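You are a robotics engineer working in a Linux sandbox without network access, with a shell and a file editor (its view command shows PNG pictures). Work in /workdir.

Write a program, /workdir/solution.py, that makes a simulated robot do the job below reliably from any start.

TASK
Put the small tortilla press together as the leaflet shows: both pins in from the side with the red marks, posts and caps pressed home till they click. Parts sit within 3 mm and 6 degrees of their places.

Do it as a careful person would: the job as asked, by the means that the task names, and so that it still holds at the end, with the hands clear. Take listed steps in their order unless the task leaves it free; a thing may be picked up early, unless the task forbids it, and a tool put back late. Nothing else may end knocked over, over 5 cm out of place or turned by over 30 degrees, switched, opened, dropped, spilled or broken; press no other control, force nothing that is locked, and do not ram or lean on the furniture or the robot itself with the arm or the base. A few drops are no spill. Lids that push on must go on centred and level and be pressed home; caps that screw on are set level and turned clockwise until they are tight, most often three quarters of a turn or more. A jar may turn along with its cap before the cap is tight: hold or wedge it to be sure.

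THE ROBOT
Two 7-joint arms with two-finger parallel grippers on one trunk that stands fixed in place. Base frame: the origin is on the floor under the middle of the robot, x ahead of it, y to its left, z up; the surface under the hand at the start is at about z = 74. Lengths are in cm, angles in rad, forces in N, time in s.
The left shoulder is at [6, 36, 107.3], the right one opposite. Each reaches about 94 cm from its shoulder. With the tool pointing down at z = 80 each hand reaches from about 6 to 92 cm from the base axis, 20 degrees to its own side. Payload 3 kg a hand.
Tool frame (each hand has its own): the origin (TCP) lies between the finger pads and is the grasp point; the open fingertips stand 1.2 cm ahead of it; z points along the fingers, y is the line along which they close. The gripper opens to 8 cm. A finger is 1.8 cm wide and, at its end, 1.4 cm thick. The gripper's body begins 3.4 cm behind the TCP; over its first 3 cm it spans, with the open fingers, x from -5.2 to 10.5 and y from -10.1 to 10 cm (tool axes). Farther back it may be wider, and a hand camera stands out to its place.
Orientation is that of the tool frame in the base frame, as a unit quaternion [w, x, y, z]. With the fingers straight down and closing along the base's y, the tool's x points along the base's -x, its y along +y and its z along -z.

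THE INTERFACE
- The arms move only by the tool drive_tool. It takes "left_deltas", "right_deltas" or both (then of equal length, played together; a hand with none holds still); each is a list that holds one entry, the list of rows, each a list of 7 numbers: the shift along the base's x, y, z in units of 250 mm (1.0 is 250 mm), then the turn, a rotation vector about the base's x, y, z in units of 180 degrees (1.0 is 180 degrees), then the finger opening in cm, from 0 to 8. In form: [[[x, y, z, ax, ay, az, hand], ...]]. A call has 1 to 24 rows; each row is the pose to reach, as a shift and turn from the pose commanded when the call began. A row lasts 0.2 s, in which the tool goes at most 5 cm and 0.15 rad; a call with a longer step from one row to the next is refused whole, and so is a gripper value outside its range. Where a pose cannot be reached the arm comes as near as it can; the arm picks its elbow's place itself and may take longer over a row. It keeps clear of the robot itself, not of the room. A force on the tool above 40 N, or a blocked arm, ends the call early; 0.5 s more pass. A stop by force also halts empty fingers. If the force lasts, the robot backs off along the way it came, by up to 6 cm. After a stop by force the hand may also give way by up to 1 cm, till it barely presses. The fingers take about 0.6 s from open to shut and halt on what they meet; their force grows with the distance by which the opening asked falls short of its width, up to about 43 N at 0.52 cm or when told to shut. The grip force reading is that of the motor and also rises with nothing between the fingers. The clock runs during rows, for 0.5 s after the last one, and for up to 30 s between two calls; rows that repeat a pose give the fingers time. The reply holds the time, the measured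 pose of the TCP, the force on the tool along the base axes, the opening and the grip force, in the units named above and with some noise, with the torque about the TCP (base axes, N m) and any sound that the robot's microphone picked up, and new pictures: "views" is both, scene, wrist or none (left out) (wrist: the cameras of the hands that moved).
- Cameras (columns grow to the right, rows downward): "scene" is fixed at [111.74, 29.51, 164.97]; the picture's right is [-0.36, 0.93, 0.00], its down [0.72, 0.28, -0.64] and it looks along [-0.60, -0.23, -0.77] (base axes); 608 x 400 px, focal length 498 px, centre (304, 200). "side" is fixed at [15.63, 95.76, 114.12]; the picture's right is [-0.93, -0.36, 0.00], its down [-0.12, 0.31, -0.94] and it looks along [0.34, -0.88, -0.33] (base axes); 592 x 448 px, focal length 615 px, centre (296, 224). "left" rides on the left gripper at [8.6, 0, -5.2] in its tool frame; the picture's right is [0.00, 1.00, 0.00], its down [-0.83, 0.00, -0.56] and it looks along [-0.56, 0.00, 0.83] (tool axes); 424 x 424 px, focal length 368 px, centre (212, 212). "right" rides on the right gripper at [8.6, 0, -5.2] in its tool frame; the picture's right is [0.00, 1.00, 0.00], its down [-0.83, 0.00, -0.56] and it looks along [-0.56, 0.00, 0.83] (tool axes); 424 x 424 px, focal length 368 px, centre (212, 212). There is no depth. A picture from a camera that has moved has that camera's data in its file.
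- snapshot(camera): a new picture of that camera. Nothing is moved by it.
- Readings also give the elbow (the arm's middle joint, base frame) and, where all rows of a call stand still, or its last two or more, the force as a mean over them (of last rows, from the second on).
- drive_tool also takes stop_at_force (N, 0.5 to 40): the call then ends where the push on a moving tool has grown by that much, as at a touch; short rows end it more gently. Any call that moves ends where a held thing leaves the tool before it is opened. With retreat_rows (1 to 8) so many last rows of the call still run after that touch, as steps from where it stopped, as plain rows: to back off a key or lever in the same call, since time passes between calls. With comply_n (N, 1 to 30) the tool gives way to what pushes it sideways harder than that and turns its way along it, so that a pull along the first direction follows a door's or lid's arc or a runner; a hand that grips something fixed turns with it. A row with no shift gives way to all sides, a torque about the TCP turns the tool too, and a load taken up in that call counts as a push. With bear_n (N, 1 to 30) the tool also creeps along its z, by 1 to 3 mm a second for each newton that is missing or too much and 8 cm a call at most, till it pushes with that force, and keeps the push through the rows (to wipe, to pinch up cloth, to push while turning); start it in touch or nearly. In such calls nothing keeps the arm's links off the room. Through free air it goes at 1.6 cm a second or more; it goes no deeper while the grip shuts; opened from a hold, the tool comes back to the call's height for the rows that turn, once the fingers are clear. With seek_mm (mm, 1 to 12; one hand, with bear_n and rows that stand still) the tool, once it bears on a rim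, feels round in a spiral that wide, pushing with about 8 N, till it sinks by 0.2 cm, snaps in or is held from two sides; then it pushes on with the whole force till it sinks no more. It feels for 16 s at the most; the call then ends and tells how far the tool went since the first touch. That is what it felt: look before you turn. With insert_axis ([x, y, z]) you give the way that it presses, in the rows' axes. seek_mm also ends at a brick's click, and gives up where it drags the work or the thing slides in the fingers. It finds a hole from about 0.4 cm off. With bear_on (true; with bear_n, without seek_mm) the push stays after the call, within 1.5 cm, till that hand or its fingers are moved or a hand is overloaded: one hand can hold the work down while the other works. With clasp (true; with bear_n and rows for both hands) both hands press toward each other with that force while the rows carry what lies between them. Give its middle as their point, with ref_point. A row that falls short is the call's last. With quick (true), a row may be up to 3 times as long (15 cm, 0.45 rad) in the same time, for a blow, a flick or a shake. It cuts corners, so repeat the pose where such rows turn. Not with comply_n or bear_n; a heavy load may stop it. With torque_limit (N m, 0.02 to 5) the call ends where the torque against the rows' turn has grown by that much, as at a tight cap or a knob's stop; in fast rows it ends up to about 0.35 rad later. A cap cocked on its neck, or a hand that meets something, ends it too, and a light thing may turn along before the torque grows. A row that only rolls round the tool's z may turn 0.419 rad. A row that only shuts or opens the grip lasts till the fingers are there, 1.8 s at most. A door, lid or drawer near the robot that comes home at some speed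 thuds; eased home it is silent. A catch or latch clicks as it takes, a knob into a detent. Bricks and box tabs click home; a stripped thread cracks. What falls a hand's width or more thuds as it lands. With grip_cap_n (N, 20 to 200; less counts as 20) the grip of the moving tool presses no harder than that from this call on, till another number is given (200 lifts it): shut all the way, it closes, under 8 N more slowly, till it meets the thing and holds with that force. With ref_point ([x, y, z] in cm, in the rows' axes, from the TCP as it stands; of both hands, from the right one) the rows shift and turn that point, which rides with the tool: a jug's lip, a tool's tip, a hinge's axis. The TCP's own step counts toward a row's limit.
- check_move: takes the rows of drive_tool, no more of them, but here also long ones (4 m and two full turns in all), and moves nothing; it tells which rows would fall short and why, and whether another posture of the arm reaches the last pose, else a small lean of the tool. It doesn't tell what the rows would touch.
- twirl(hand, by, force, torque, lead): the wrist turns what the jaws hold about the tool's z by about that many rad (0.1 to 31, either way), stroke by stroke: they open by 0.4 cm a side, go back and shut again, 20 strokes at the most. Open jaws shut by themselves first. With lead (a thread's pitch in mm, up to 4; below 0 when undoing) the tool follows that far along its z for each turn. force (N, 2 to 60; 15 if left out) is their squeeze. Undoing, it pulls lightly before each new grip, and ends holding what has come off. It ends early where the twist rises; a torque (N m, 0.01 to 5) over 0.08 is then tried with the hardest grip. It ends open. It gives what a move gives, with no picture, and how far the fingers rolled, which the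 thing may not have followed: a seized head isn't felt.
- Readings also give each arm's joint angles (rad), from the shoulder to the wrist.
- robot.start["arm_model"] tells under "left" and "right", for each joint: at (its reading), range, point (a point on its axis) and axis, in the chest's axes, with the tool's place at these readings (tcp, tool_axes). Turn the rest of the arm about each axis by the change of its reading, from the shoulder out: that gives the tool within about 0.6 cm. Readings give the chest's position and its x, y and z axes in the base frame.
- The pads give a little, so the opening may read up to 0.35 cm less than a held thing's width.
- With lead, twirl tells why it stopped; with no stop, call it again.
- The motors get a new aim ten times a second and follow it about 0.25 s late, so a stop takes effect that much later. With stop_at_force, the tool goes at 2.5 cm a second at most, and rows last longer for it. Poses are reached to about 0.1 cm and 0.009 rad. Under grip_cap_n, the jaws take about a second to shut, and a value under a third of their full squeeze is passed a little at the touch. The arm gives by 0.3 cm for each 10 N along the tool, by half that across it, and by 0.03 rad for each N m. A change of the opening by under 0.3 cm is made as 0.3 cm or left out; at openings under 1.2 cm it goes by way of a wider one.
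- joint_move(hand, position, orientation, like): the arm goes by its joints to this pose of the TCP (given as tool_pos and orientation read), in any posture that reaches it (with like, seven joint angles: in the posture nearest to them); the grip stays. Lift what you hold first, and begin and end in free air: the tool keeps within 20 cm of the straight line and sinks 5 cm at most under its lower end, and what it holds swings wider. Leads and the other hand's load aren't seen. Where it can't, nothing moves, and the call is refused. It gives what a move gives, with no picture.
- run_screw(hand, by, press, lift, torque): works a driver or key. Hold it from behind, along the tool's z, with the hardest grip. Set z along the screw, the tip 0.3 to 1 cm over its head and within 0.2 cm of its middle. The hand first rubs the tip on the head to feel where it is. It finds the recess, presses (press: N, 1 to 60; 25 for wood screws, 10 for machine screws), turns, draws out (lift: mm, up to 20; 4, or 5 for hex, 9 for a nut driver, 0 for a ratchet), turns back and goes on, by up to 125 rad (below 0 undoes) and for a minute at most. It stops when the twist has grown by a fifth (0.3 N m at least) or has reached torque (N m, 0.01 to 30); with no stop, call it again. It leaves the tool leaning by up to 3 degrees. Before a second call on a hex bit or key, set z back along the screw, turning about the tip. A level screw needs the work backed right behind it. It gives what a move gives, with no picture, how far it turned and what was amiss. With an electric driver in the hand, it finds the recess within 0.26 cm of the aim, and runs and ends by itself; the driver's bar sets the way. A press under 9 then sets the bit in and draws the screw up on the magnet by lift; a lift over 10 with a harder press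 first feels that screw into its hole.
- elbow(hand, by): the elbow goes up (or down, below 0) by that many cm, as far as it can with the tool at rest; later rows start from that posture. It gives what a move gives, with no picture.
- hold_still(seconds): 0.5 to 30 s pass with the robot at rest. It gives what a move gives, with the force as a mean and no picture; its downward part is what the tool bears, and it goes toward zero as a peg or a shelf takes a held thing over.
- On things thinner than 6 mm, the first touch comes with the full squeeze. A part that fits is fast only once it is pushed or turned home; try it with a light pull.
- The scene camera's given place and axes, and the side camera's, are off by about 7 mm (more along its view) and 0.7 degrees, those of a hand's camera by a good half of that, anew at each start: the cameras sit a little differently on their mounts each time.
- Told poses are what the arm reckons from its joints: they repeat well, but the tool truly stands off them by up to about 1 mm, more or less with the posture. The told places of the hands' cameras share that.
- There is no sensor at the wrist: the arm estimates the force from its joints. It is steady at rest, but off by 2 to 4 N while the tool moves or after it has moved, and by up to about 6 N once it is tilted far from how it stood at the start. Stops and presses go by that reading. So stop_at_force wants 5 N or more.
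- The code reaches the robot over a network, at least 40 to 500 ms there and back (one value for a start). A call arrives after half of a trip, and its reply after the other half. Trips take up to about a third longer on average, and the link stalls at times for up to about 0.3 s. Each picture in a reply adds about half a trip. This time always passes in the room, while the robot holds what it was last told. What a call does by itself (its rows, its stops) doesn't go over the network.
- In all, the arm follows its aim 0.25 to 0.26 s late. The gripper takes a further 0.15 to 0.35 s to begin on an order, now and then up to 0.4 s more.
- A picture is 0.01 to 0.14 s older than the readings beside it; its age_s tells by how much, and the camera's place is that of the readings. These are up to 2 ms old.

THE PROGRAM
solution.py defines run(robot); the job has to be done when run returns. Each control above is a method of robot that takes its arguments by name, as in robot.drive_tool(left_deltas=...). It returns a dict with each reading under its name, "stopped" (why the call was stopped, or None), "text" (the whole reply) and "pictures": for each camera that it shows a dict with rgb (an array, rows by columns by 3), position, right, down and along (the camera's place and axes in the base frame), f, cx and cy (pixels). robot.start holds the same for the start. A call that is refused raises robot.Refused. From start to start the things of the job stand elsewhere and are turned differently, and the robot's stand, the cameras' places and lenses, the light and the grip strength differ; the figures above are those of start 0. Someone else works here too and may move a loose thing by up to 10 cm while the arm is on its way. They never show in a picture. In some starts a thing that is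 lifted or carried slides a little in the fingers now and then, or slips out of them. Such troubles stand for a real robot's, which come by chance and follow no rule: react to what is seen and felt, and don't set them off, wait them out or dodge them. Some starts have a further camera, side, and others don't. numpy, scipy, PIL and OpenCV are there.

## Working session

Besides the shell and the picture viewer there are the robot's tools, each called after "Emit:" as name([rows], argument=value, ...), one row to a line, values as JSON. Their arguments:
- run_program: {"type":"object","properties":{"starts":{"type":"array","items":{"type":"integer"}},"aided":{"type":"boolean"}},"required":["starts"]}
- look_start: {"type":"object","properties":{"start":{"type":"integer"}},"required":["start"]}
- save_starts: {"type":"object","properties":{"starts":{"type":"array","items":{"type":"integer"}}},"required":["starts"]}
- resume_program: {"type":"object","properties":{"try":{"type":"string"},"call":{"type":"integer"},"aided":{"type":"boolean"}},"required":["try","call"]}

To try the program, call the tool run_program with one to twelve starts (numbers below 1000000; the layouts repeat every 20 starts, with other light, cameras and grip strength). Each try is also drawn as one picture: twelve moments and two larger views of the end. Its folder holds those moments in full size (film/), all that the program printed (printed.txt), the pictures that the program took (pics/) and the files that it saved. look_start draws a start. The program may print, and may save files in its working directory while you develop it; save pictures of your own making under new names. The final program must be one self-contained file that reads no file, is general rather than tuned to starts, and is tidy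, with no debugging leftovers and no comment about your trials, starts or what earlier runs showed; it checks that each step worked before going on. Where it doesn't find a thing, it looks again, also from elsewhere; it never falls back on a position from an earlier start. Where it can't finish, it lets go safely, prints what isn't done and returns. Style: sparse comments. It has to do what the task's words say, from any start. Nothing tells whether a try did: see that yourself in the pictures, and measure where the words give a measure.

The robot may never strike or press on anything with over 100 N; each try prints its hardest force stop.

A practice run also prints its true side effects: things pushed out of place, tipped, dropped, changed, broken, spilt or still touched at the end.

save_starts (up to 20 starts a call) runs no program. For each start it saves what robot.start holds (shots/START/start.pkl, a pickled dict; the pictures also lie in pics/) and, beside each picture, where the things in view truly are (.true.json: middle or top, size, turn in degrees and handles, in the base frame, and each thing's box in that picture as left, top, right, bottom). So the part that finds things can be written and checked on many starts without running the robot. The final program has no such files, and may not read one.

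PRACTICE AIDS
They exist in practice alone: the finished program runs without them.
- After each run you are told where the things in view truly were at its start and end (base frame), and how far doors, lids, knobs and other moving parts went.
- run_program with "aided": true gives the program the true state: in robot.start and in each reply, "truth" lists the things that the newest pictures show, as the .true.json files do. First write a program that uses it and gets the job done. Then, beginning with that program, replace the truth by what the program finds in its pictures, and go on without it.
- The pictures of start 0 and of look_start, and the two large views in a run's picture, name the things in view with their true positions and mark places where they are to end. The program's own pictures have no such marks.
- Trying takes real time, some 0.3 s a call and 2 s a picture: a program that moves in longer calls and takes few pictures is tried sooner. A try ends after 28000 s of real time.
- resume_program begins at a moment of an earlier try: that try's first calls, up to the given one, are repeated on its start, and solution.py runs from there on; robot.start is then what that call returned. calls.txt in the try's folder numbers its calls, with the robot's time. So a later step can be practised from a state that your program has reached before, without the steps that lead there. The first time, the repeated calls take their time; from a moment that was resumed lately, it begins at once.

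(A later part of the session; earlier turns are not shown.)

```bash
cd /workdir && cat src/f_plans.py && cat src/d_parts.py
```

```text
# ---------------------------------------------------------------- choosing grips and places

APPROACH = 3.5
Pickup = collections.namedtuple('Pickup', 'cost hand roll grip width gape')


def leeway(hand, poses, obstacles, opening):
    """The least clearance of the empty hand at these poses; far below 0 where the arm can't take them."""
    if max(map(hand.strain, poses)) >= 1:
        return -9.0
    return min(clearance(hand_body(T, opening), obstacles) for T in poses)


def pusher(side, x, axis, lean=0):
    """The pose, in the base's frame, of shut fingers that touch a pin's end or a cap at x, from that side."""
    edge = shift(x, axis[0], axis[1] - (0.15 if lean else 0.4)) @ turn('z', 90 + 90 * side)
    return edge @ turn('y', -lean) @ DOWN @ shift(0.9, 0, -1.2)


def slides(start, end):
    """Ways over level ground from one pose to another, with the turn last, first or halfway."""
    least = wrap(heading(end[:3, 0]) - heading(start[:3, 0]))
    turns = [least, least - np.copysign(360, least)] if abs(least) > 120 else [least]
    spots = np.linspace(start[:3, 3], end[:3, 3], 7)
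    for k, by in itertools.product((6, 0, 3), turns):
        turned = [moved(turn('z', yaw) @ start, spots[k]) for yaw in np.linspace(0, by, int(abs(by) / 10) + 2)]
        yield [moved(start, spot) for spot in spots[:k]] + turned + [moved(end, spot) for spot in spots[k + 1:]]


class Planner(Bench):
    def __init__(self, robot):
        super().__init__(robot)
        # After failures, chance varies the choice of grip.
        self.chance, self.whim = np.random.default_rng(0), 0.0
        # A loose part that the fingers can't get at.
        self.wedged = None

    def deliveries(self, hand, part, grip, width):
        """Ways to bring a part held like this to its place: a cost, the goal, and the pose to come from."""
        options, obstacles = [], self.obstacles(hand, [part], other=False)
        for cost, goal, hover in part.goals(self.base.mounted) if hand.side in part.sides else ():
            poses = [self.base.pose @ T @ grip for T in (goal, hover)]
            room = leeway(hand, poses, obstacles, width)
            if room > 0:
                cost += max(map(hand.strain, poses)) ** 2 + 1.5 * max(0, 0.3 - room)
                options.append((cost + gap(self.base.pose @ goal, part.pose) / 50, goal, hover))
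        return cheapest(options)

    def cluttered(self, T, width, gape):
        """Whether a wooden rest is in the way of fingers that shut at this pose."""
        x, y, z = place(inv(T), self.clutter).T
        sweep = (abs(y) > width / 2 + 0.2) & (abs(y) < (width + gape) / 2 + 1.45)
        return (sweep & (abs(x) < 1) & (z < 1.25 + min(self.whim, 0.25))).sum() > 1

    def pickups(self, part, pose, hands, spare=False):
        """Ways to take a part that lies at this pose, about the cheapest first."""
        options, obstacles = [], self.obstacles(hands[0], [part], other=False)
        for (cost, roll, grip, width), skew in itertools.product(part.grips(spare), part.skews if spare else (0,)):
            pivot = shift(*(pose @ grip)[:3, 3])
            roll = inv(pose) @ pivot @ turn('z', skew) @ inv(pivot) @ pose @ roll
            T, cost = pose @ roll @ grip, cost + abs(skew) / 20
            for hand in hands if tilt(T) < 62 and abs((pose @ grip)[2, 1]) < 0.6 else ():
                if not self.held(hand) and hand.strain(T) < 1:
                    far = max(0, -hand.sign * (T[1, 3] - self.base.centre[1])) / 40
                    effort = hand.strain(T) ** 2 + far + tilt(T) / 90 + self.whim * self.chance.random()
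                    options.append((cost + effort, hand, roll, grip, width, np.radians(abs(skew))))
        for cost, hand, roll, grip, width, skew in cheapest(options):
            if skew and clearance(part.body(pose @ roll), obstacles) < -0.3:
                continue
            way = [pose @ roll @ grip @ shift(z=-back) for back in (0, APPROACH / 2, APPROACH)]
            wider = width / np.cos(skew) - width + 2.2 * np.tan(skew)
            gapes = (gape + wider for gape in part.gapes
                     if part.by_touch(grip) or not self.cluttered(way[0], width, gape + wider))
            gape = next((gape for gape in gapes if leeway(hand, way, obstacles, width + gape) > 0.02), None)
            if gape and width + gape <= 8:
                yield Pickup(cost + (part.gapes[0] + wider - gape) / 3, hand, roll, grip, width, gape)

    def choose_pickup(self, part, hands, pose=None, spare=False):
        """The best way to take the part and then to bring it to its place or, with a spare grip, to lay it down."""
        best, hands = None, [hand for hand in hands if spare or hand.side in part.sides]
        for pickup in self.pickups(part, part.pose if pose is None else pose, hands, spare) if hands else ():
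            if best and pickup.cost > best.cost:
                break
            onward = (part.releases(pickup.grip, pickup.width) if spare
                      else self.deliveries(pickup.hand, part, pickup.grip, pickup.width))
            if onward and not (best and best.cost <= pickup.cost + onward[0][0]):
                best = pickup._replace(cost=pickup.cost + onward[0][0])
        return best

    def free_spots(self, hand, part):
        """Free places on the board for the part in the hand: its pose as it is let go, and as it then lies."""
        grip, board = inv(part.local), self.floor
        taken = np.concatenate([self.obstacles(hand, other=False, ground=False), *self.cradles])
        handy = place(board, [0, sum(h.sign for h in self.hands if h.side in part.sides) * 14, 0])
        for _, release, rest in part.releases(grip, hand.opening)[:3]:
            spots, middle = [], place(rest, part.middle) * [1, 1, 0]
            for x, y, yaw in itertools.product(range(-12, 13, 3), range(-39, 40, 3), range(0, 360, 30)):
                spot = board @ shift(x, y) @ turn('z', yaw) @ shift(*-middle)
                corners = place(spot @ rest, np.reshape(part.shape.bounds, (-1, 3)))
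                strain = hand.strain(spot @ release @ grip)
                if self.over_board(corners).all() and strain < 0.8:
                    far = norm(place(spot, middle) - handy) / 25
                    spots.append((strain ** 2 + far + (0.3 + self.whim) * self.chance.random(), spot))
            clear = (spot for least, most in ((3, 99), (1, 3)) for _, spot in cheapest(spots)
                     if least < clearance(part.body(spot @ rest), taken) <= most
                     and leeway(hand, [spot @ release @ grip], taken, hand.opening + 1) > 1)
            yield from ((spot @ release, part.tidy(spot @ rest)) for spot in itertools.islice(clear, 60))

    def choose_spot(self, hand, part):
        """A free place from which the part can be taken the right way, or else most easily, or where it came from."""
        local, origin = part.local, part.taken_from
        spots = list(self.free_spots(hand, part)) or [(origin, part.tidy(origin))]

        def effort(spot):
            return getattr(self.choose_pickup(part, self.hands, spot[1], spare=True), 'cost', np.inf)

        part.lose()
        spot = next((s for s in spots if self.choose_pickup(part, self.hands, s[1])), None)
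        spot = spot or min(spots[::len(spots) // 12 + 1], key=effort)
        part.put(hand.pose @ local, hand)
        return spot

    def awkwardness(self, base):
        """Below 1 where both hands have the room and the reach to work at the pins, with the base at this pose."""
        poses = [(self.left, shift(-6.6, *HINGE) @ turn('x', -34) @ DOWN @ shift(z=-1), 1.7),
                 (self.left, pusher(-1, -5, PIVOT), 0.1), (self.right, pusher(1, 4.6, PIVOT, 20), 0.1)]
        for pin in self.pins:
            poses += [(self.right, shift(x) @ pin.seat @ DOWN @ shift(z=-0.5), 1.7) for x in (3, pin.length + 1)]
        obstacles = np.concatenate([t.body() for t in (self.leaflet, self.lever) if t.known and t.carrier is None])
        room = min(clearance(hand_body(base @ T, opening), obstacles) for _, T, opening in poses)
        strain = max(hand.strain(base @ T) for hand, T, _ in poses)
        crowding = 1.5 - clearance(self.base.body(base), self.wedged.body()) / 8 if self.wedged else 0
        return max(1.08 - room / 4, strain / 0.85, abs(wrap(heading(base[:3, 0]) + 90)) / 25, crowding)

    def base_places(self, others):
        """Better places on the board for a base that stands awkwardly, its red side to the right hand."""
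        now, board, places = self.base.pose, self.floor, []
        limit, square = self.awkwardness(now), heading(-board[:3, 1])
        yaws = (square, square - 10, square + 10, heading(now[:3, 0])) if limit > 1 else ()
        for x, y, yaw in itertools.product(np.arange(-7, 7.1, 1.0), np.arange(-12, 12.1, 2.0), yaws):
            T = shift(*place(board, [x, y, 0])[:2], now[2, 3]) @ turn('z', yaw)
            bad = self.awkwardness(T)
            if bad < limit - 0.1 and clearance(self.base.body(T), others) > 1:
                cost = gap(T, now) / 10 + abs(wrap(yaw - square)) / 50 + bad ** 2 + 10 * max(0, bad - 0.88)
                places.append((cost, T))
        return [T for _, T in cheapest(places)[:25]]

    def choose_drag(self, hands):
        """A grip on the base and a way to slide and turn it to a better place, if there is one."""
        now, gape = self.base.pose, 1.1
        others = self.obstacles(self.left, [self.base, *self.base.mounted], other=False, ground=False)
        on_top = self.obstacles(self.left, [self.base, *self.posts], other=False)
        for T, hand in itertools.product(self.base_places(others), hands):
            for way in slides(now, T):
                if min(clearance(self.base.body(B), others) for B in way[1:]) < 0.4:
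                    continue
                pickups = [Pickup(cost + max(hand.strain(B @ grip) for B in way), hand, roll, grip, width, gape)
                           for cost, roll, grip, width in self.base.grips()]
                for pickup in cheapest(pickups):
                    if (leeway(hand, [B @ pickup.grip for B in way], others, pickup.width + gape) > 0.02
                            and leeway(hand, [now @ pickup.grip], on_top, pickup.width + gape) > 0.02):
                        return pickup, way
        return None


# ---------------------------------------------------------------- parts

ACROSS = turn('z', 90)


class Thing:
    """Something on the table. Its pose counts from its carrier: a hand, the base, or nothing."""
    # The attitudes in which it is expected, may lie after a fall, or may lean on something.
    rests, fallen, leans = [shift()], [], []
    # Poses that look the same but for the holes, and those holes.
    twins, bores = [], []
    # How far its pose is in doubt on the table and in the fingers, and the score of a sure sighting.
    slack, wobble, sure = spread(2, 2, 0.08, 0.05, 0.05, 10), spread(0.4, 0.12, 0.4, 0.4, 4, 0.4), 0.5
    # Its middle, the point that has to fit, the distance to look from, and how far it can slide down in the fingers.
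    middle, key, distance, sag = (0, 0, 0), (0, 0, 0), 24, 0.6
    # A site is where the tool may hold it: a frame, the width there, how far the TCP stays back, a cost.
    sites, rolls, sides = [], [shift()], ('left', 'right')
    pitches, gapes = (0, 15, -15, 30, -30), (1.8, 1.1, 0.6)
    # Spare sites only serve to lay it down anew, in one of its lays or at a tip from which it topples into that.
    spare_sites, spare_rolls, lays, poor_lays, tips = [], [shift()], [shift()], [], (0,)
    # Where room is short, the fingers may come askew and turn it into line as they shut.
    skews = (0, 25, -25, 45, -45)

    def __init__(self, name, shape):
        self.name, self.shape = name, shape
        self.carrier, self.local, self.lost, self.doubted = None, None, True, []
        self.taken_from, self.brought, self.misses, self.searches, self.failures = None, 0, 0, 0, 0

    @property
    def afresh(self):
        """After repeated failures it is taken anew."""
        return self.failures % 3 == 2

    @property
    def known(self):
        return not self.lost and getattr(self.carrier, 'known', True)

    @property
    def pose(self):
        return self.local if self.carrier is None else self.carrier.pose @ self.local

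    @property
    def centre(self):
        return place(self.pose, self.middle)

    @property
    def figure(self):
        return self.shape

    @property
    def radius(self):
        return norm(np.ptp(np.reshape(self.shape.bounds, (-1, 3)), axis=0)) / 2

    @property
    def rounds(self):
        """Its attitudes for a search: on the board, leaning, and on the table or the press."""
        lying = [self.grounded(T) for T in self.rests[:1] + self.fallen]
        return [self.rests + lying[1:], [self.grounded(T) for T in self.leans],
                [shift(z=z) @ T for z in (-BOARD_HEIGHT, 2.8, 4.75) for T in lying]]

    def body(self, pose=None):
        return solid(self.shape.bounds, self.pose if pose is None else pose)

    def rides_on(self, thing):
        return isinstance(thing, Base) and self.carrier is thing

    def put(self, pose, carrier=None):
        self.carrier, self.local, self.lost = carrier, pose if carrier is None else inv(carrier.pose) @ pose, False

    def lose(self):
        self.carrier, self.local, self.lost = None, self.pose, True

    def tidy(self, pose):
        """Of the poses that are the same for this thing, the one to work with."""
        return pose

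    def grounded(self, attitude):
        return shift(z=-lowest(self.body(attitude))) @ attitude

    def goals(self, mounted):
        """Where the hand may let go, in the base's frame: a cost, the pose, and the pose to come from."""
        return []

    def by_touch(self, grip):
        """Whether the fingers find their height for this grip by touch."""
        return False

    def grips(self, spare=False):
        """Ways to take it: a cost, its roll into line with the pads, the tool's pose on it, the width."""
        ways = [*itertools.product(self.sites, self.rolls),
                *itertools.product(self.spare_sites * spare, self.spare_rolls)]
        for ((site, width, back, cost), roll), flip, pitch in itertools.product(ways, (0, 180), self.pitches):
            grip = site @ turn('z', flip) @ turn('y', pitch) @ DOWN @ shift(z=-back)
            yield cost + abs(pitch) / 60 + norm(rotvec(roll)) * 1.5, roll, grip, width

    def releases(self, grip, width):
        """Ways to lay it on level ground from this grip: a cost, its pose as it is let go, and as it then lies."""
        options, ways = [], [(abs(tip) / 60, lay, tip) for lay in self.lays for tip in self.tips]
        for cost, lay, tip in ways + [(6, lay, 0) for lay in self.poor_lays]:
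            release = self.grounded(turn('y', tip) @ lay)
            drop = max(0, 0.1 - lowest(hand_body(release @ grip, width + 1)))
            if tilt(release @ grip) < 55 and drop < 3:
                cost += drop + tilt(release @ grip) / 90
                options.append((cost, shift(z=drop) @ release, self.grounded(lay)))
        return cheapest(options)


class Leaflet(Thing):
    rests = [shift(z=0.1 - BOARD_HEIGHT) @ turn('y', LEAFLET_TILT)]


class Base(Thing):
    middle = key = (0, -0.8, 2.7)
    sites = [(shift(x, 9, 3.2) @ ACROSS, 2.0, 0, 0) for x in (-4, 4)]
    sites += [(shift(x, SOCKET_Y, 7), 2.92, 0, 1) for x in (-SOCKET_X, SOCKET_X)]
    pitches, sure, rounds = (0,), 0.45, None

    def __init__(self, parts):
        super().__init__('base', BASE)
        self.parts = parts

    @property
    def mounted(self):
        return [part for part in self.parts if part.carrier is self]

    @property
    def figure(self):
        return Assembly([(BASE, shift()), *((part.shape, part.local) for part in self.mounted)])

    @property
    def firm(self):
        """Its figure without the edges of the parts that have play."""
        members = self.figure.members
        return Assembly(*([m for m in members if (m[0] in (LID, LEVER)) == play] for play in (False, True)))


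class Post(Thing):
    middle, distance, sag, sure = (0, 0, 5), 20, 2.4, 0.6
    slack = spread(2, 2, 0.1, 0.5, 0.5, 10)
    fallen = [turn('y', 90), turn('x', 90)]
    leans = [turn(axis, degrees) for axis in 'xy' for degrees in (25, 50, 72, 108)]
    twins, bores = [shift(z=POST_HEIGHT) @ turn('x', 180)], [(x, 0, POST_HOLE) for x in (-0.85, 0.85)]
    sites = [(shift(z=6.7), 2.92, 0, 0), (shift(z=6.7), 2.92, 0.8, 0.4),
             (shift(z=7.3) @ ACROSS, 1.7, 0, 0.5), (shift(z=7.3) @ ACROSS, 1.7, 0.5, 0.7)]
    spare_sites = [(shift(z=z) @ spin @ turn('y', pitch), width, back, abs(z - 4) / 6 + back - 0.6)
                   for z, pitch in (*itertools.product((4, 0.5, 7.55), (90, -90)), (1.2, 180))
                   for spin, width in ((shift(), 2.92), (ACROSS, 1.7)) for back in (0.6, 1.62)]
    pitches = (0, 15, -15, 30, -30, 45, -45, 52, -52, 60, -60)
    lays = [shift()] + [turn(axis, degrees) for axis in 'xy' for degrees in (90, -90)]

    def goals(self, mounted):
        for x, flip in itertools.product((-SOCKET_X, SOCKET_X), (0, 180)):
            goal = shift(x, SOCKET_Y, SOCKET_FLOOR) @ turn('z', flip)
            if all(gap(goal, part.local) > 1 for part in mounted):
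                yield 0, goal, shift(z=SOCKET_TOP - SOCKET_FLOOR + 2.4) @ goal


class Lid(Thing):
    middle, key, sag, seat, rise = (0, 1.5, 2), (0, 9.1, 1), 1.2, shift(0, -0.1, 2.8), 2.9
    slack = spread(2, 2, 0.15, 0.5, 0.5, 10)
    leans = [turn(axis, degrees) for axis in 'xy' for degrees in (7, -7, 15, -15, 25, -25)]
    sites = [(shift(0, 0.57 + y, 3.3) @ ACROSS, 3.0, 0, abs(y) / 4) for y in (0, -2, 2)]

    def goals(self, mounted):
        yield 0, self.seat, shift(z=self.rise) @ self.seat


class Lever(Thing):
    middle, distance, sag, seat, rise = (0, 11.8, 0), 28, 1.2, shift(0, *PIVOT), 3.4
    rests = [shift(z=1.4) @ turn('y', roll) for roll in (0, -20, 20)]
    leans = [turn('x', degrees) for degrees in (7, -7, 14, -14, 22, -22)]
    twins, bores = [turn('y', 90)], [(-1.1, 0, 0), (1.1, 0, 0)]
    slack = spread(2, 2, 0.4, 4, 4, 10)
    sites = [(shift(0, 11.3 + y, 0) @ ACROSS, 2.2, back, abs(y) / 5 + back - 0.45)
             for y in (0, -3, 3, -6, 6) for back in (0.45, 0.8, 1.15)]
    spare_sites = [(shift(0, y, 0) @ turn('y', roll) @ ACROSS, 2.06, 0.9, (y - 19.3) / 5)
                   for y in (19.3, 22.5) for roll in (0, 75, -75, 105, -105)]
    spare_sites += [(shift(0, y, 0) @ turn('y', roll) @ ACROSS, 2.2, 0.6, abs(y - 11.3) / 5)
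                    for y in (1, 5, 11.3, 16) for roll in (90, -90)]
    rolls = [turn('y', roll) for roll in (0, -10, 10, -20, 20, -30, 30)]
    lays, poor_lays, tips = [shift(), turn('y', 180)], [turn('y', 90), turn('y', -90)], (0, 33, -33)

    def tidy(self, pose):
        return pose if pose[2, 2] > 0 else pose @ turn('y', 180)

    def goals(self, mounted):
        yield 0, self.seat, shift(z=self.rise) @ self.seat


class Round(Thing):
    rolls = spare_rolls = [turn('x', roll) for roll in (0, -15, 15, -30, 30)]
    lays, distance = [turn('x', roll) for roll in range(0, 360, 30)], 18

    def __init__(self, name, shape, axis, face):
        super().__init__(name, shape)
        self.axis, self.face = axis, face

    def tidy(self, pose):
        return pose @ turn('x', -np.degrees(np.arctan2(pose[2, 1], pose[2, 2])))


class Pin(Round):
    rests, fallen = [shift(z=0.95)], [turn('y', 3.5)]
    leans = [turn('y', degrees) for degrees in (12, -6, 22, -15, -28)]
    slack, sure, sides = spread(2, 2, 0.12, 1.5, 1.5, 10), 0.4, ('right',)
    sites = [(shift(-0.55), 1.72, 0.5, 0), (shift(0), 1.72, 0.5, 0.4), (shift(-0.55), 1.72, 0.9, 0.6)]
    spare_sites = [(shift(x), 0.68, back, back + x / 5) for x in (2, 3.3, 4.6, 6) for back in (0.7, 0.95)]
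    spare_sites += [(ACROSS, 1.62, 1.6, 1.5)]

    def __init__(self, name, shape, axis, face, through):
        super().__init__(name, shape, axis, face)
        self.length, self.through = shape.rods[1][2], through
        self.middle, self.key = (self.length / 2 - 1, 0, 0), (self.length, 0, 0)
        self.seat = shift(face + 0.8, *axis) @ turn('z', 180)

    def goals(self, mounted):
        shorts = [short for short in (0.15, 1, 2, 2.7, 3.4, 4.2) if short < 0.35 * self.length]
        for short, roll in itertools.product(shorts, (0, -15, 15)):
            seat = self.seat @ turn('x', roll)
            yield short / 10 + abs(roll) / 30, seat @ shift(-short), seat @ shift(-self.length - 0.4)


class Cap(Round):
    key, distance, sure = (0.73, 0, 0), 16, 0.5
    rests, fallen = [shift(z=1.05)], [turn('y', 90)]
    twins, bores = [shift(-0.1) @ turn('z', 180)], [key]
    slack, wobble = spread(2, 2, 0.2, 1.5, 1.5, 15), spread(0.4, 0.12, 0.4, 0.4, 1.5, 0.4)
    sites = [(shift(x), 1.7, 1.03, abs(x + 0.3)) for x in (-0.3, 0.1, -0.7)]
    spare_sites = [(turn('x', spin) @ turn('y', side * pitch), 1.7, back, back - 0.7) for spin in (0, 60, 120)
                   for pitch in (50, 72, 90, 108) for side in (1, -1) for back in (0.7, 1.5)]
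    spare_sites += [(shift(y=y) @ ACROSS, 1.6, back, abs(y) + back - 0.5)
                    for y in (0, -0.5, 0.5) for back in (0.5, 1.5)]
    pitches, gapes, tips, skews, sides = (0,), (0.8,), (0, 28, -28), (0, 20, -20), ('left',)

    def __init__(self, name, shape, pin):
        super().__init__(name, shape, pin.axis, pin.face)
        self.pin, self.seat = pin, shift(pin.face + 0.8 - pin.length + 0.25, *pin.axis)

    def by_touch(self, grip):
        return abs(grip[0, 0]) > 0.99

    def goals(self, mounted):
        for roll in (0, -15, 15, -30, -34, -38):
            seat = self.seat @ turn('x', roll)
            yield abs(roll) / 60, seat @ shift(-0.15), shift(-2.3, 0, 1) @ seat
```

```bash
cd /workdir && cat src/e_bench.py
```

```text
# ---------------------------------------------------------------- looking and moving among the things

MOST_SEARCHES = 8


class Bench:
    """What is known of the table, and the moves and looks that keep clear of the things on it."""

    def __init__(self, robot):
        self.robot, self.log, self.level = robot, [robot.start], 74 + BOARD_HEIGHT
        self.left, self.right = self.hands = [Hand(robot, side, self.log) for side in ('left', 'right')]
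        self.left.other, self.right.other = self.right, self.left
        self.board, self.leaflet = Thing('board', BOARD), Leaflet('leaflet', LEAFLET)
        self.lid, self.lever = Lid('lid', LID), Lever('lever', LEVER)
        self.posts = [Post('first post', POST), Post('second post', POST)]
        self.pins = [Pin('long pin', LONG_PIN, HINGE, 5.0, self.lid),
                     Pin('short pin', SHORT_PIN, PIVOT, 2.97, self.lever)]
        self.caps = [Cap(pin.name + "'s cap", CAP, pin) for pin in self.pins]
        self.parts = [*self.posts, self.lid, self.pins[0], self.caps[0], self.lever, self.pins[1], self.caps[1]]
        self.base = Base(self.parts)
        self.things, self.surveyed = [self.leaflet, self.base, *self.parts], False
        self.cradles, self.clutter = [], np.zeros((0, 3))

    def held(self, hand):
        return next((part for part in self.parts if part.carrier is hand), None)

    def nearest_hand(self, point):
        free = [hand for hand in self.hands if not self.held(hand)]
        return min(free, key=lambda hand: abs(norm(hand.shoulder - point) - 50))

    @property
    def ground(self):
        """The table and the board on it."""
        table, board = ((-200, -200, -20), (200, 200, -BOARD_HEIGHT)), ((*-BOARD_HALF, -20), (*BOARD_HALF, 0))
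        return solid([table, board], self.floor) if self.board.known else solid([table], shift(z=self.level + 1.2))

    def obstacles(self, hand, ignore=(), other=True, ground=True):
        solids = [self.ground] if ground else []
        solids += [solid([((-9, -9, -35), (9, 9, 12))], shift(*h.shoulder)) for h in self.hands]
        solids += [t.body() for t in self.things
                   if t.known and t not in ignore and t.carrier is not hand and (other or t.carrier is not hand.other)]
        if other:
            solids.append(hand_body(hand.other.pose, hand.other.opening))
        return np.concatenate(solids)

    def room(self, hand, T, obstacles):
        """The clearance of the hand and its load at this pose."""
        load, body = self.held(hand), hand_body(T, hand.opening)
        return clearance(np.concatenate([body, load.body(T @ load.local)]) if load else body, obstacles)

    def routes(self, hand, goal):
        """The routes to the goal that keep clear, lowest first; they may be tight only straight over their ends."""
        start, obstacles = hand.pose, self.obstacles(hand)
        ends = [(T, self.room(hand, T, obstacles) - 0.1) for T in (start, goal)]
        limit = max(1.0, hand.strain(start) + 0.05, hand.strain(goal) + 0.05)
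        routes, backs = {(): (0, [goal])}, (0, -4, -8, 4) if self.held(hand) else (0, 8, -8, 16)
        for climb in (3, 7) if self.held(hand) and goal[2, 3] > start[2, 3] else ():
            away = (start - goal)[:2, 3]
            foot = goal[:2, 3] + away * climb / max(norm(away), climb)
            routes[climb] = (climb - 10, [moved(goal, [*foot, start[2, 3]]), goal])
        for back, height in itertools.product(backs, (7, 9, 11, 13, 15, 18, 22, 30, 38)):
            a, b = raised(start, self.level + height), raised(goal, self.level + height)
            route = [a, shift(-back) @ a, shift(-back) @ b, b, goal]
            routes.setdefault((back, a[2, 3], b[2, 3]), (height + abs(back), route))
        for _, route in cheapest(routes.values()):
            for T in hand.path(route, 1.5, 0.08):
                need = min(1.5, *(room + 0.3 * norm((T - end)[:2, 3]) + 0.03 * angle(T, end) for end, room in ends))
                if hand.strain(T) > limit or self.room(hand, T, obstacles) < need:
                    break
            else:
                yield route

    def travel(self, hand, goal, opening=None, tries=5):
        """Takes the hand to the goal by a clear route; tells whether there is one. Fingers shut early and open late."""
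        opening = hand.asked if opening is None or self.held(hand) else opening
        for route in itertools.islice(self.routes(hand, goal), tries):
            reachable, ends_well = hand.check(route)
            if reachable:
                hand.asked = min(hand.asked, opening)
                arrived = hand.move(*route, step=2.0 if self.held(hand) else 4.5)
                self.check_hold(hand)
                if self.log[-1]['stopped']:
                    raise Trouble(f'the {hand.side} hand was stopped on its way')
                if arrived and opening > hand.asked:
                    hand.grip(opening)
                return arrived
            if not ends_well:
                break
        return False

    def reach_together(self, goals):
        """Whether the arms can take these poses, one for each hand, at the same time."""
        paths = [hand.path([goal], 100, 1.2) for hand, goal in zip(self.hands, goals)]
        count, rows = max(map(len, paths)), {}
        for hand, poses in zip(self.hands, paths):
            rows.update(hand.rows(poses + poses[-1:] * (count - len(poses)), hand.pose))
        return f' {count} (row' not in self.robot.check_move(**rows)['text']

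    def go(self, hand, goal, opening=None):
        if not self.travel(hand, goal, opening, 30):
            raise Trouble(f'the {hand.side} hand has no clear way')

    def park(self, hand):
        """Takes the hand to its rest, if need be back by way of the places that it has looked from."""
        while gap(hand.pose, hand.rest) > 3 and not self.travel(hand, hand.rest, tries=30):
            if not hand.lookouts:
                raise Trouble(f'the {hand.side} hand has no clear way back')
            T = hand.lookouts.pop()
            if self.room(hand, T, self.obstacles(hand)) > 1.5:
                self.travel(hand, T)
        hand.lookouts.clear()
        if hand.wound:
            with contextlib.suppress(self.robot.Refused):
                hand.unwind()

    def check_hold(self, hand):
        part = self.held(hand)
        if part and hand.empty:
            part.lose()
            raise Trouble(f'the {part.name} slipped out of the {hand.side} hand')

    def look(self, hand):
        hand.drive([hand.pose], views='wrist')
        note('LOOK', hand, None)  #D
        hand.lookouts.append(hand.pose)
        self.check_hold(hand)
        return View(hand, self.log[-1], self.things)

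    def overview(self, nudge=0.0):
        views = []
        for hand, ys in ((self.left, (46, 21)), (self.right, (-3, -28))):
            for y in ys:
                if self.travel(hand, shift(45 + nudge, y + nudge, 118 - abs(nudge)) @ turn('y', 20) @ DOWN, 8.0):
                    views.append(self.look(hand))
            self.park(hand)
        return views

    def study(self, hand, subjects, point, distance, leans=(-25, -5, 12, 28), count=2):
        """Pictures from the places that tell best where the subjects are at this point."""
        obstacles, options = self.obstacles(hand), []
        for yaw, lean, extra in itertools.product(range(-180, 180, 30), leans, (0, 7, 15)):
            T = aimed(point, yaw, lean, distance + extra)
            crossed = (hand.sign * (place(T, ARM) - place(hand.other.pose, ARM))[:, 1] < -2).any()
            if not crossed and hand.strain(T) < 0.8 and self.room(hand, T, obstacles) > 2:
                eye = Eye(hand, T, self.things)
                options.append((T, 0.05 * np.array([eye.information(thing, point) for thing in subjects])))
        known, views = np.diag(1 / spread(0.3, 0.3, 0.3, 2, 2, 2) ** 2), []

        def doubt(option):
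            errors = np.sqrt(np.trace(inv(known + option[1])[:, :3, :3], axis1=1, axis2=2))
            return errors.sum() * (1 + angle(hand.pose, option[0]) / 900 + 0.2 * hand.strain(option[0]))

        for _ in range(count + 14):
            if options and len(views) < count:
                options.sort(key=doubt)
                T, information = options.pop(0)
                if self.travel(hand, T):
                    views.append(self.look(hand))
                    known = known + information
                    options = [o for o in options if angle(o[0], T) > 35]
        note('study', subjects[0], None, len(views), len(options), *np.sqrt(np.diag(inv(known)[0])[:3]) if views else ())  #D
        if not views:
            raise Trouble(f'the {hand.side} hand gets no view of the {subjects[0].name}')
        return views

    def judge(self, thing, pose, views, reaches, slack=None):
        """Fits the thing from this pose; returns how well edges and colours agree, and the pose."""
        slack, figure = thing.slack if slack is None else slack, thing.figure
        pose, edges = fit(figure, pose, views, slack, reaches, thing, pivot=shift(*place(pose, thing.middle)))
        pose = thing.tidy(pose)
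        distant = min(gap(view.camera, pose @ shift(*thing.middle)) for view in views) > thing.distance + 9
        colours = colour_match(figure.spots, pose, views, thing, 0.1)
        if thing not in self.parts:
            colours *= colour_match(figure.beside, pose, views, thing, 0.4)
        elif distant and pose[2, 3] < self.level + 2:
            colours *= colour_match(figure.beside, pose, views, thing, 0.4, self.over_board)
        return edges * colours, pose

    def face(self, thing, views):
        """Of the poses that look alike, takes the one whose holes show."""
        def evidence(pose):
            marks = [view.contrast(pose, np.array(bore, float), thing) for view in views for bore in thing.bores]
            return sum(min(mark, 0.5) - 0.2 for mark in marks if mark is not None)

        poses = [thing.pose, *(thing.tidy(thing.pose @ twin) for twin in thing.twins)]
        note('face', thing, None, *map(evidence, poses)) if thing.twins else None  #D
        thing.put(max(poses, key=evidence), thing.carrier)

    def refit(self, thing, views, slack=None):
        """Updates a thing's pose; tells whether it is there, in the last view too."""
        score, pose = best(self.judge(thing, thing.pose, views, reaches, slack) for reaches in (FINE, WIDE))
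        last = fit(thing.figure, pose, views[-1:], spread(0.05, 0.05, 0.05, 0.3, 0.3, 0.3), FINE, thing)[1]
        note('refit', thing, pose, score, last)  #D
        if min(score, last) < 0.6 * thing.sure:
            return False
        thing.put(pose, thing.carrier)
        return True

    def plausible(self, thing, pose, views):
        """Near 1 for a pose that is in view, rests on something, cuts into nothing and wasn't ruled out before."""
        spots = place(pose, np.vstack([points for _, points in thing.figure.spots]))
        seen = np.any([view.sees(spots, thing) for view in views], 0).mean()
        doubts = sum(norm(place(pose, thing.middle) - spot) < 1.5 for spot in thing.doubted)
        if thing in self.parts:
            others = [t.body() for t in self.things if t.known and t is not thing]
            doubts += 2 * (clearance(solid(thing.shape.cores, pose), np.concatenate(others)) < -0.4)
            doubts += 2 * (abs(clearance(thing.body(pose), np.concatenate([self.ground, *others]))) > 0.8)
        return min(1, seen / 0.6) * 0.6 ** doubts

    def find(self, thing, views, low, high, rounds=None, guesses=(), cell=0.2, yaws=(0, 360), least=0.15):
        """Searches the views between these corners, in rounds of ever rarer attitudes; tells whether it is found."""
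        plan, found = Plan(views, low, high, thing, cell), []

        def weigh(guess, prior, check=True):
            score, pose = best(self.judge(thing, guess, views, reaches) for reaches in (NARROW, WIDE))
            score *= prior * (0.6 + 0.6 * evenness(thing.figure, pose, views, thing))
            return score * (self.plausible(thing, pose, views) if check else 1), pose, prior, check

        def area(rest):
            return thing not in self.parts or self.over_board(plan.points, 0) ^ (lowest(thing.body(rest)) < -0.6)

        found += [weigh(guess, 1, False) for guess in guesses]
        for k, rests in enumerate(rounds or [thing.rests]):
            guesses = [T for rest in rests for T in plan.search(thing.figure, rest, self.level, area(rest), yaws)]
            found += [weigh(guess, 0.85 ** k) for guess in guesses]
            _, pose, *terms = best(found)
            found += [weigh(shift(*step) @ pose, *terms) for step in 0.2 * np.vstack([np.eye(3), -np.eye(3)])]
            score, pose = best(found)[:2]
            if score > thing.sure:
                break
        note('find', thing, pose, score, max([f[0] for f in found if gap(f[1], pose) > 1 or angle(f[1], pose) > 20] + [0]), len(found))  #D
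        if score > least:
            thing.put(pose)
        return score > least

    @property
    def floor(self):
        """The frame of the board's top."""
        return moved(self.board.pose, [*self.board.centre[:2], self.level])

    def over_board(self, points, margin=1.5):
        return (abs(place(inv(self.floor), points)[..., :2]) < BOARD_HALF - margin).all(-1)

    def on_board(self, margin):
        corners = place(self.board.pose, BOARD.fixed[:, :3])
        return corners.min(0) - margin, corners.max(0) + margin

    def search(self, thing):
        """Looks for a thing round its last place, then all over the table."""
        thing.searches += 1
        if thing.searches > MOST_SEARCHES:
            thing.lose()
            raise Trouble(f'the search for the {thing.name} is given up')
        if thing.local is not None:
            goals = thing.goals(self.base.mounted) if self.base.known else ()
            guesses = [thing.pose, *(self.base.pose @ goal for _, goal, _ in itertools.islice(goals, 4))]
            near, reach = np.r_[thing.centre[:2], self.level], 13 + thing.radius
            hand = self.nearest_hand(near)
            self.park(hand.other)
            thing.put(shift(z=self.level - lowest(thing.body())) @ thing.pose)
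            try:
                views = self.study(hand, [thing], near, 22 + reach, (-28, -15))
            finally:
                thing.lose()
            if self.find(thing, views, near - reach, near + reach, thing.rounds, guesses, least=0.75 * thing.sure):
                return
        for nudge in (0, 6):
            if self.find(thing, self.overview(nudge), *self.on_board(14), thing.rounds, least=0.5 * thing.sure):
                return
        raise Trouble(f'the {thing.name} is nowhere to be seen')

    def find_setting(self, views):
        """Finds the board, and the leaflet behind it."""
        rough = {'cell': 0.5, 'yaws': (-20, 20), 'least': 0.05}
        return (self.find(self.board, views, (15, -60), (105, 80), **rough)
                and self.find(self.leaflet, views, self.board.centre + [12, -60, 0], (115, 80), **rough))

    def survey(self):
        """Finds the board, the leaflet and the base, calibrates both cameras on the base, then finds the parts."""
        for nudge in (0, 6, -5):
            views = self.overview(nudge)
            if self.find_setting(views) and self.find(self.base, views, *self.on_board(8), least=0.1):
                break
        else:
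            raise Trouble('the board, the leaflet or the base is nowhere to be seen')
        self.level = np.mean([self.calibrate(hand) for hand in self.hands])
        self.find_setting(views)
        for part in (self.lid, self.lever, *self.posts, *self.pins, *self.caps):
            self.find(part, views, *self.on_board(9))
        if all(cap.known for cap in self.caps):
            self.caps[1].local, self.caps[0].local = sorted((cap.local for cap in self.caps), key=lambda T: T[0, 3])
        self.note_cradles()
        self.surveyed = True

    def note_cradles(self):
        self.cradles = [part.body() for part in (*self.pins, *self.caps) if part.known]

    def calibrate(self, hand):
        self.park(hand.other)
        for attempt in range(3):
            views = []
            for yaw, lean, opening in ((0, -25, 6), (-45, -5, 4), (-90, 0, 4), (45, -5, 2)):
                if self.travel(hand, aimed(self.base.centre, yaw * hand.sign, lean, 28 + attempt), opening):
                    views.append(self.look(hand))
            pose, score = calibrate(hand, views, self.base) if len(views) > 2 else (None, 0)
            note('calibrate', self.base, pose, score, len(views), *(inv(CAMERA) @ hand.mount)[:3, 3])  #D
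            if score > 0.5:
                self.base.put(pose)
                return pose[2, 3]
            hand.mount = CAMERA
            self.search(self.base)
        raise Trouble(f'the {hand.side} camera could not be calibrated')

    def neighbours(self, thing):
        """The loose parts that lie close by the thing, the nearest first."""
        loose = [part for part in self.parts if part.known and part.carrier is None and part is not thing]
        return [part for room, part in cheapest((clearance(p.body(), thing.body()), p) for p in loose) if room < 4]

    def spot_clutter(self, thing, views):
        """Notes the points round the thing where every view shows wood that no known thing accounts for."""
        steps = np.linspace(-1, 1, 100) * (thing.radius + 4)
        points = np.vstack([grid(steps, steps, z) for z in (0.4, 0.75)]) + [*thing.centre[:2], self.level]
        seen, bare = False, False
        for view in views:
            rays = points - view.camera[:3, 3]
            behind = points + rays * (self.level - points[:, 2:]) / rays[:, 2:]
            free = cv2.erode(view.sees(behind).reshape(-1, len(steps)).astype(np.uint8), None).ravel() > 0
            seen, bare = seen | free, bare | (view.sees(points) & (view.colour('wood', points) < 0.6))
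        self.clutter = points[self.over_board(points) & seen & ~bare]

    def examine(self, hand, thing):
        """A close look at a loose thing; where it isn't at its place, it is searched for."""
        self.park(hand.other)
        views, near, reach = self.study(hand, [thing], thing.centre, thing.distance), thing.centre, 4 + thing.radius
        if self.find(thing, views, near - reach, near + reach, thing.rounds, [thing.pose], least=0.65 * thing.sure):
            self.face(thing, views)
            for other in self.neighbours(thing):
                self.refit(other, views)
            self.spot_clutter(thing, views)
            return views if norm(thing.centre - near) < 2.5 else None
        thing.doubted.append(near)
        self.search(thing)
        return None

    def see_base(self, views):
        """Keeps the base's pose up to date; it takes clear signs to shift it far."""
        base, pivot = self.base, shift(*self.base.centre)
        near = fit(base.firm, base.pose, views, spread(0.02, 0.02, 0.01, 0.01, 0.01, 0.1), FINE, base, pivot=pivot)
        far = fit(base.firm, base.pose, views, base.slack, WIDE, base, pivot=pivot)
        pose, score = far if far[1] > near[1] + 0.05 else near
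        note('see', base, pose, near[1], far[1], gap(near[0], far[0]))  #D
        if score < 0.35:
            base.lose()
            raise Trouble('the base is not seen at its place')
        base.put(pose)
```

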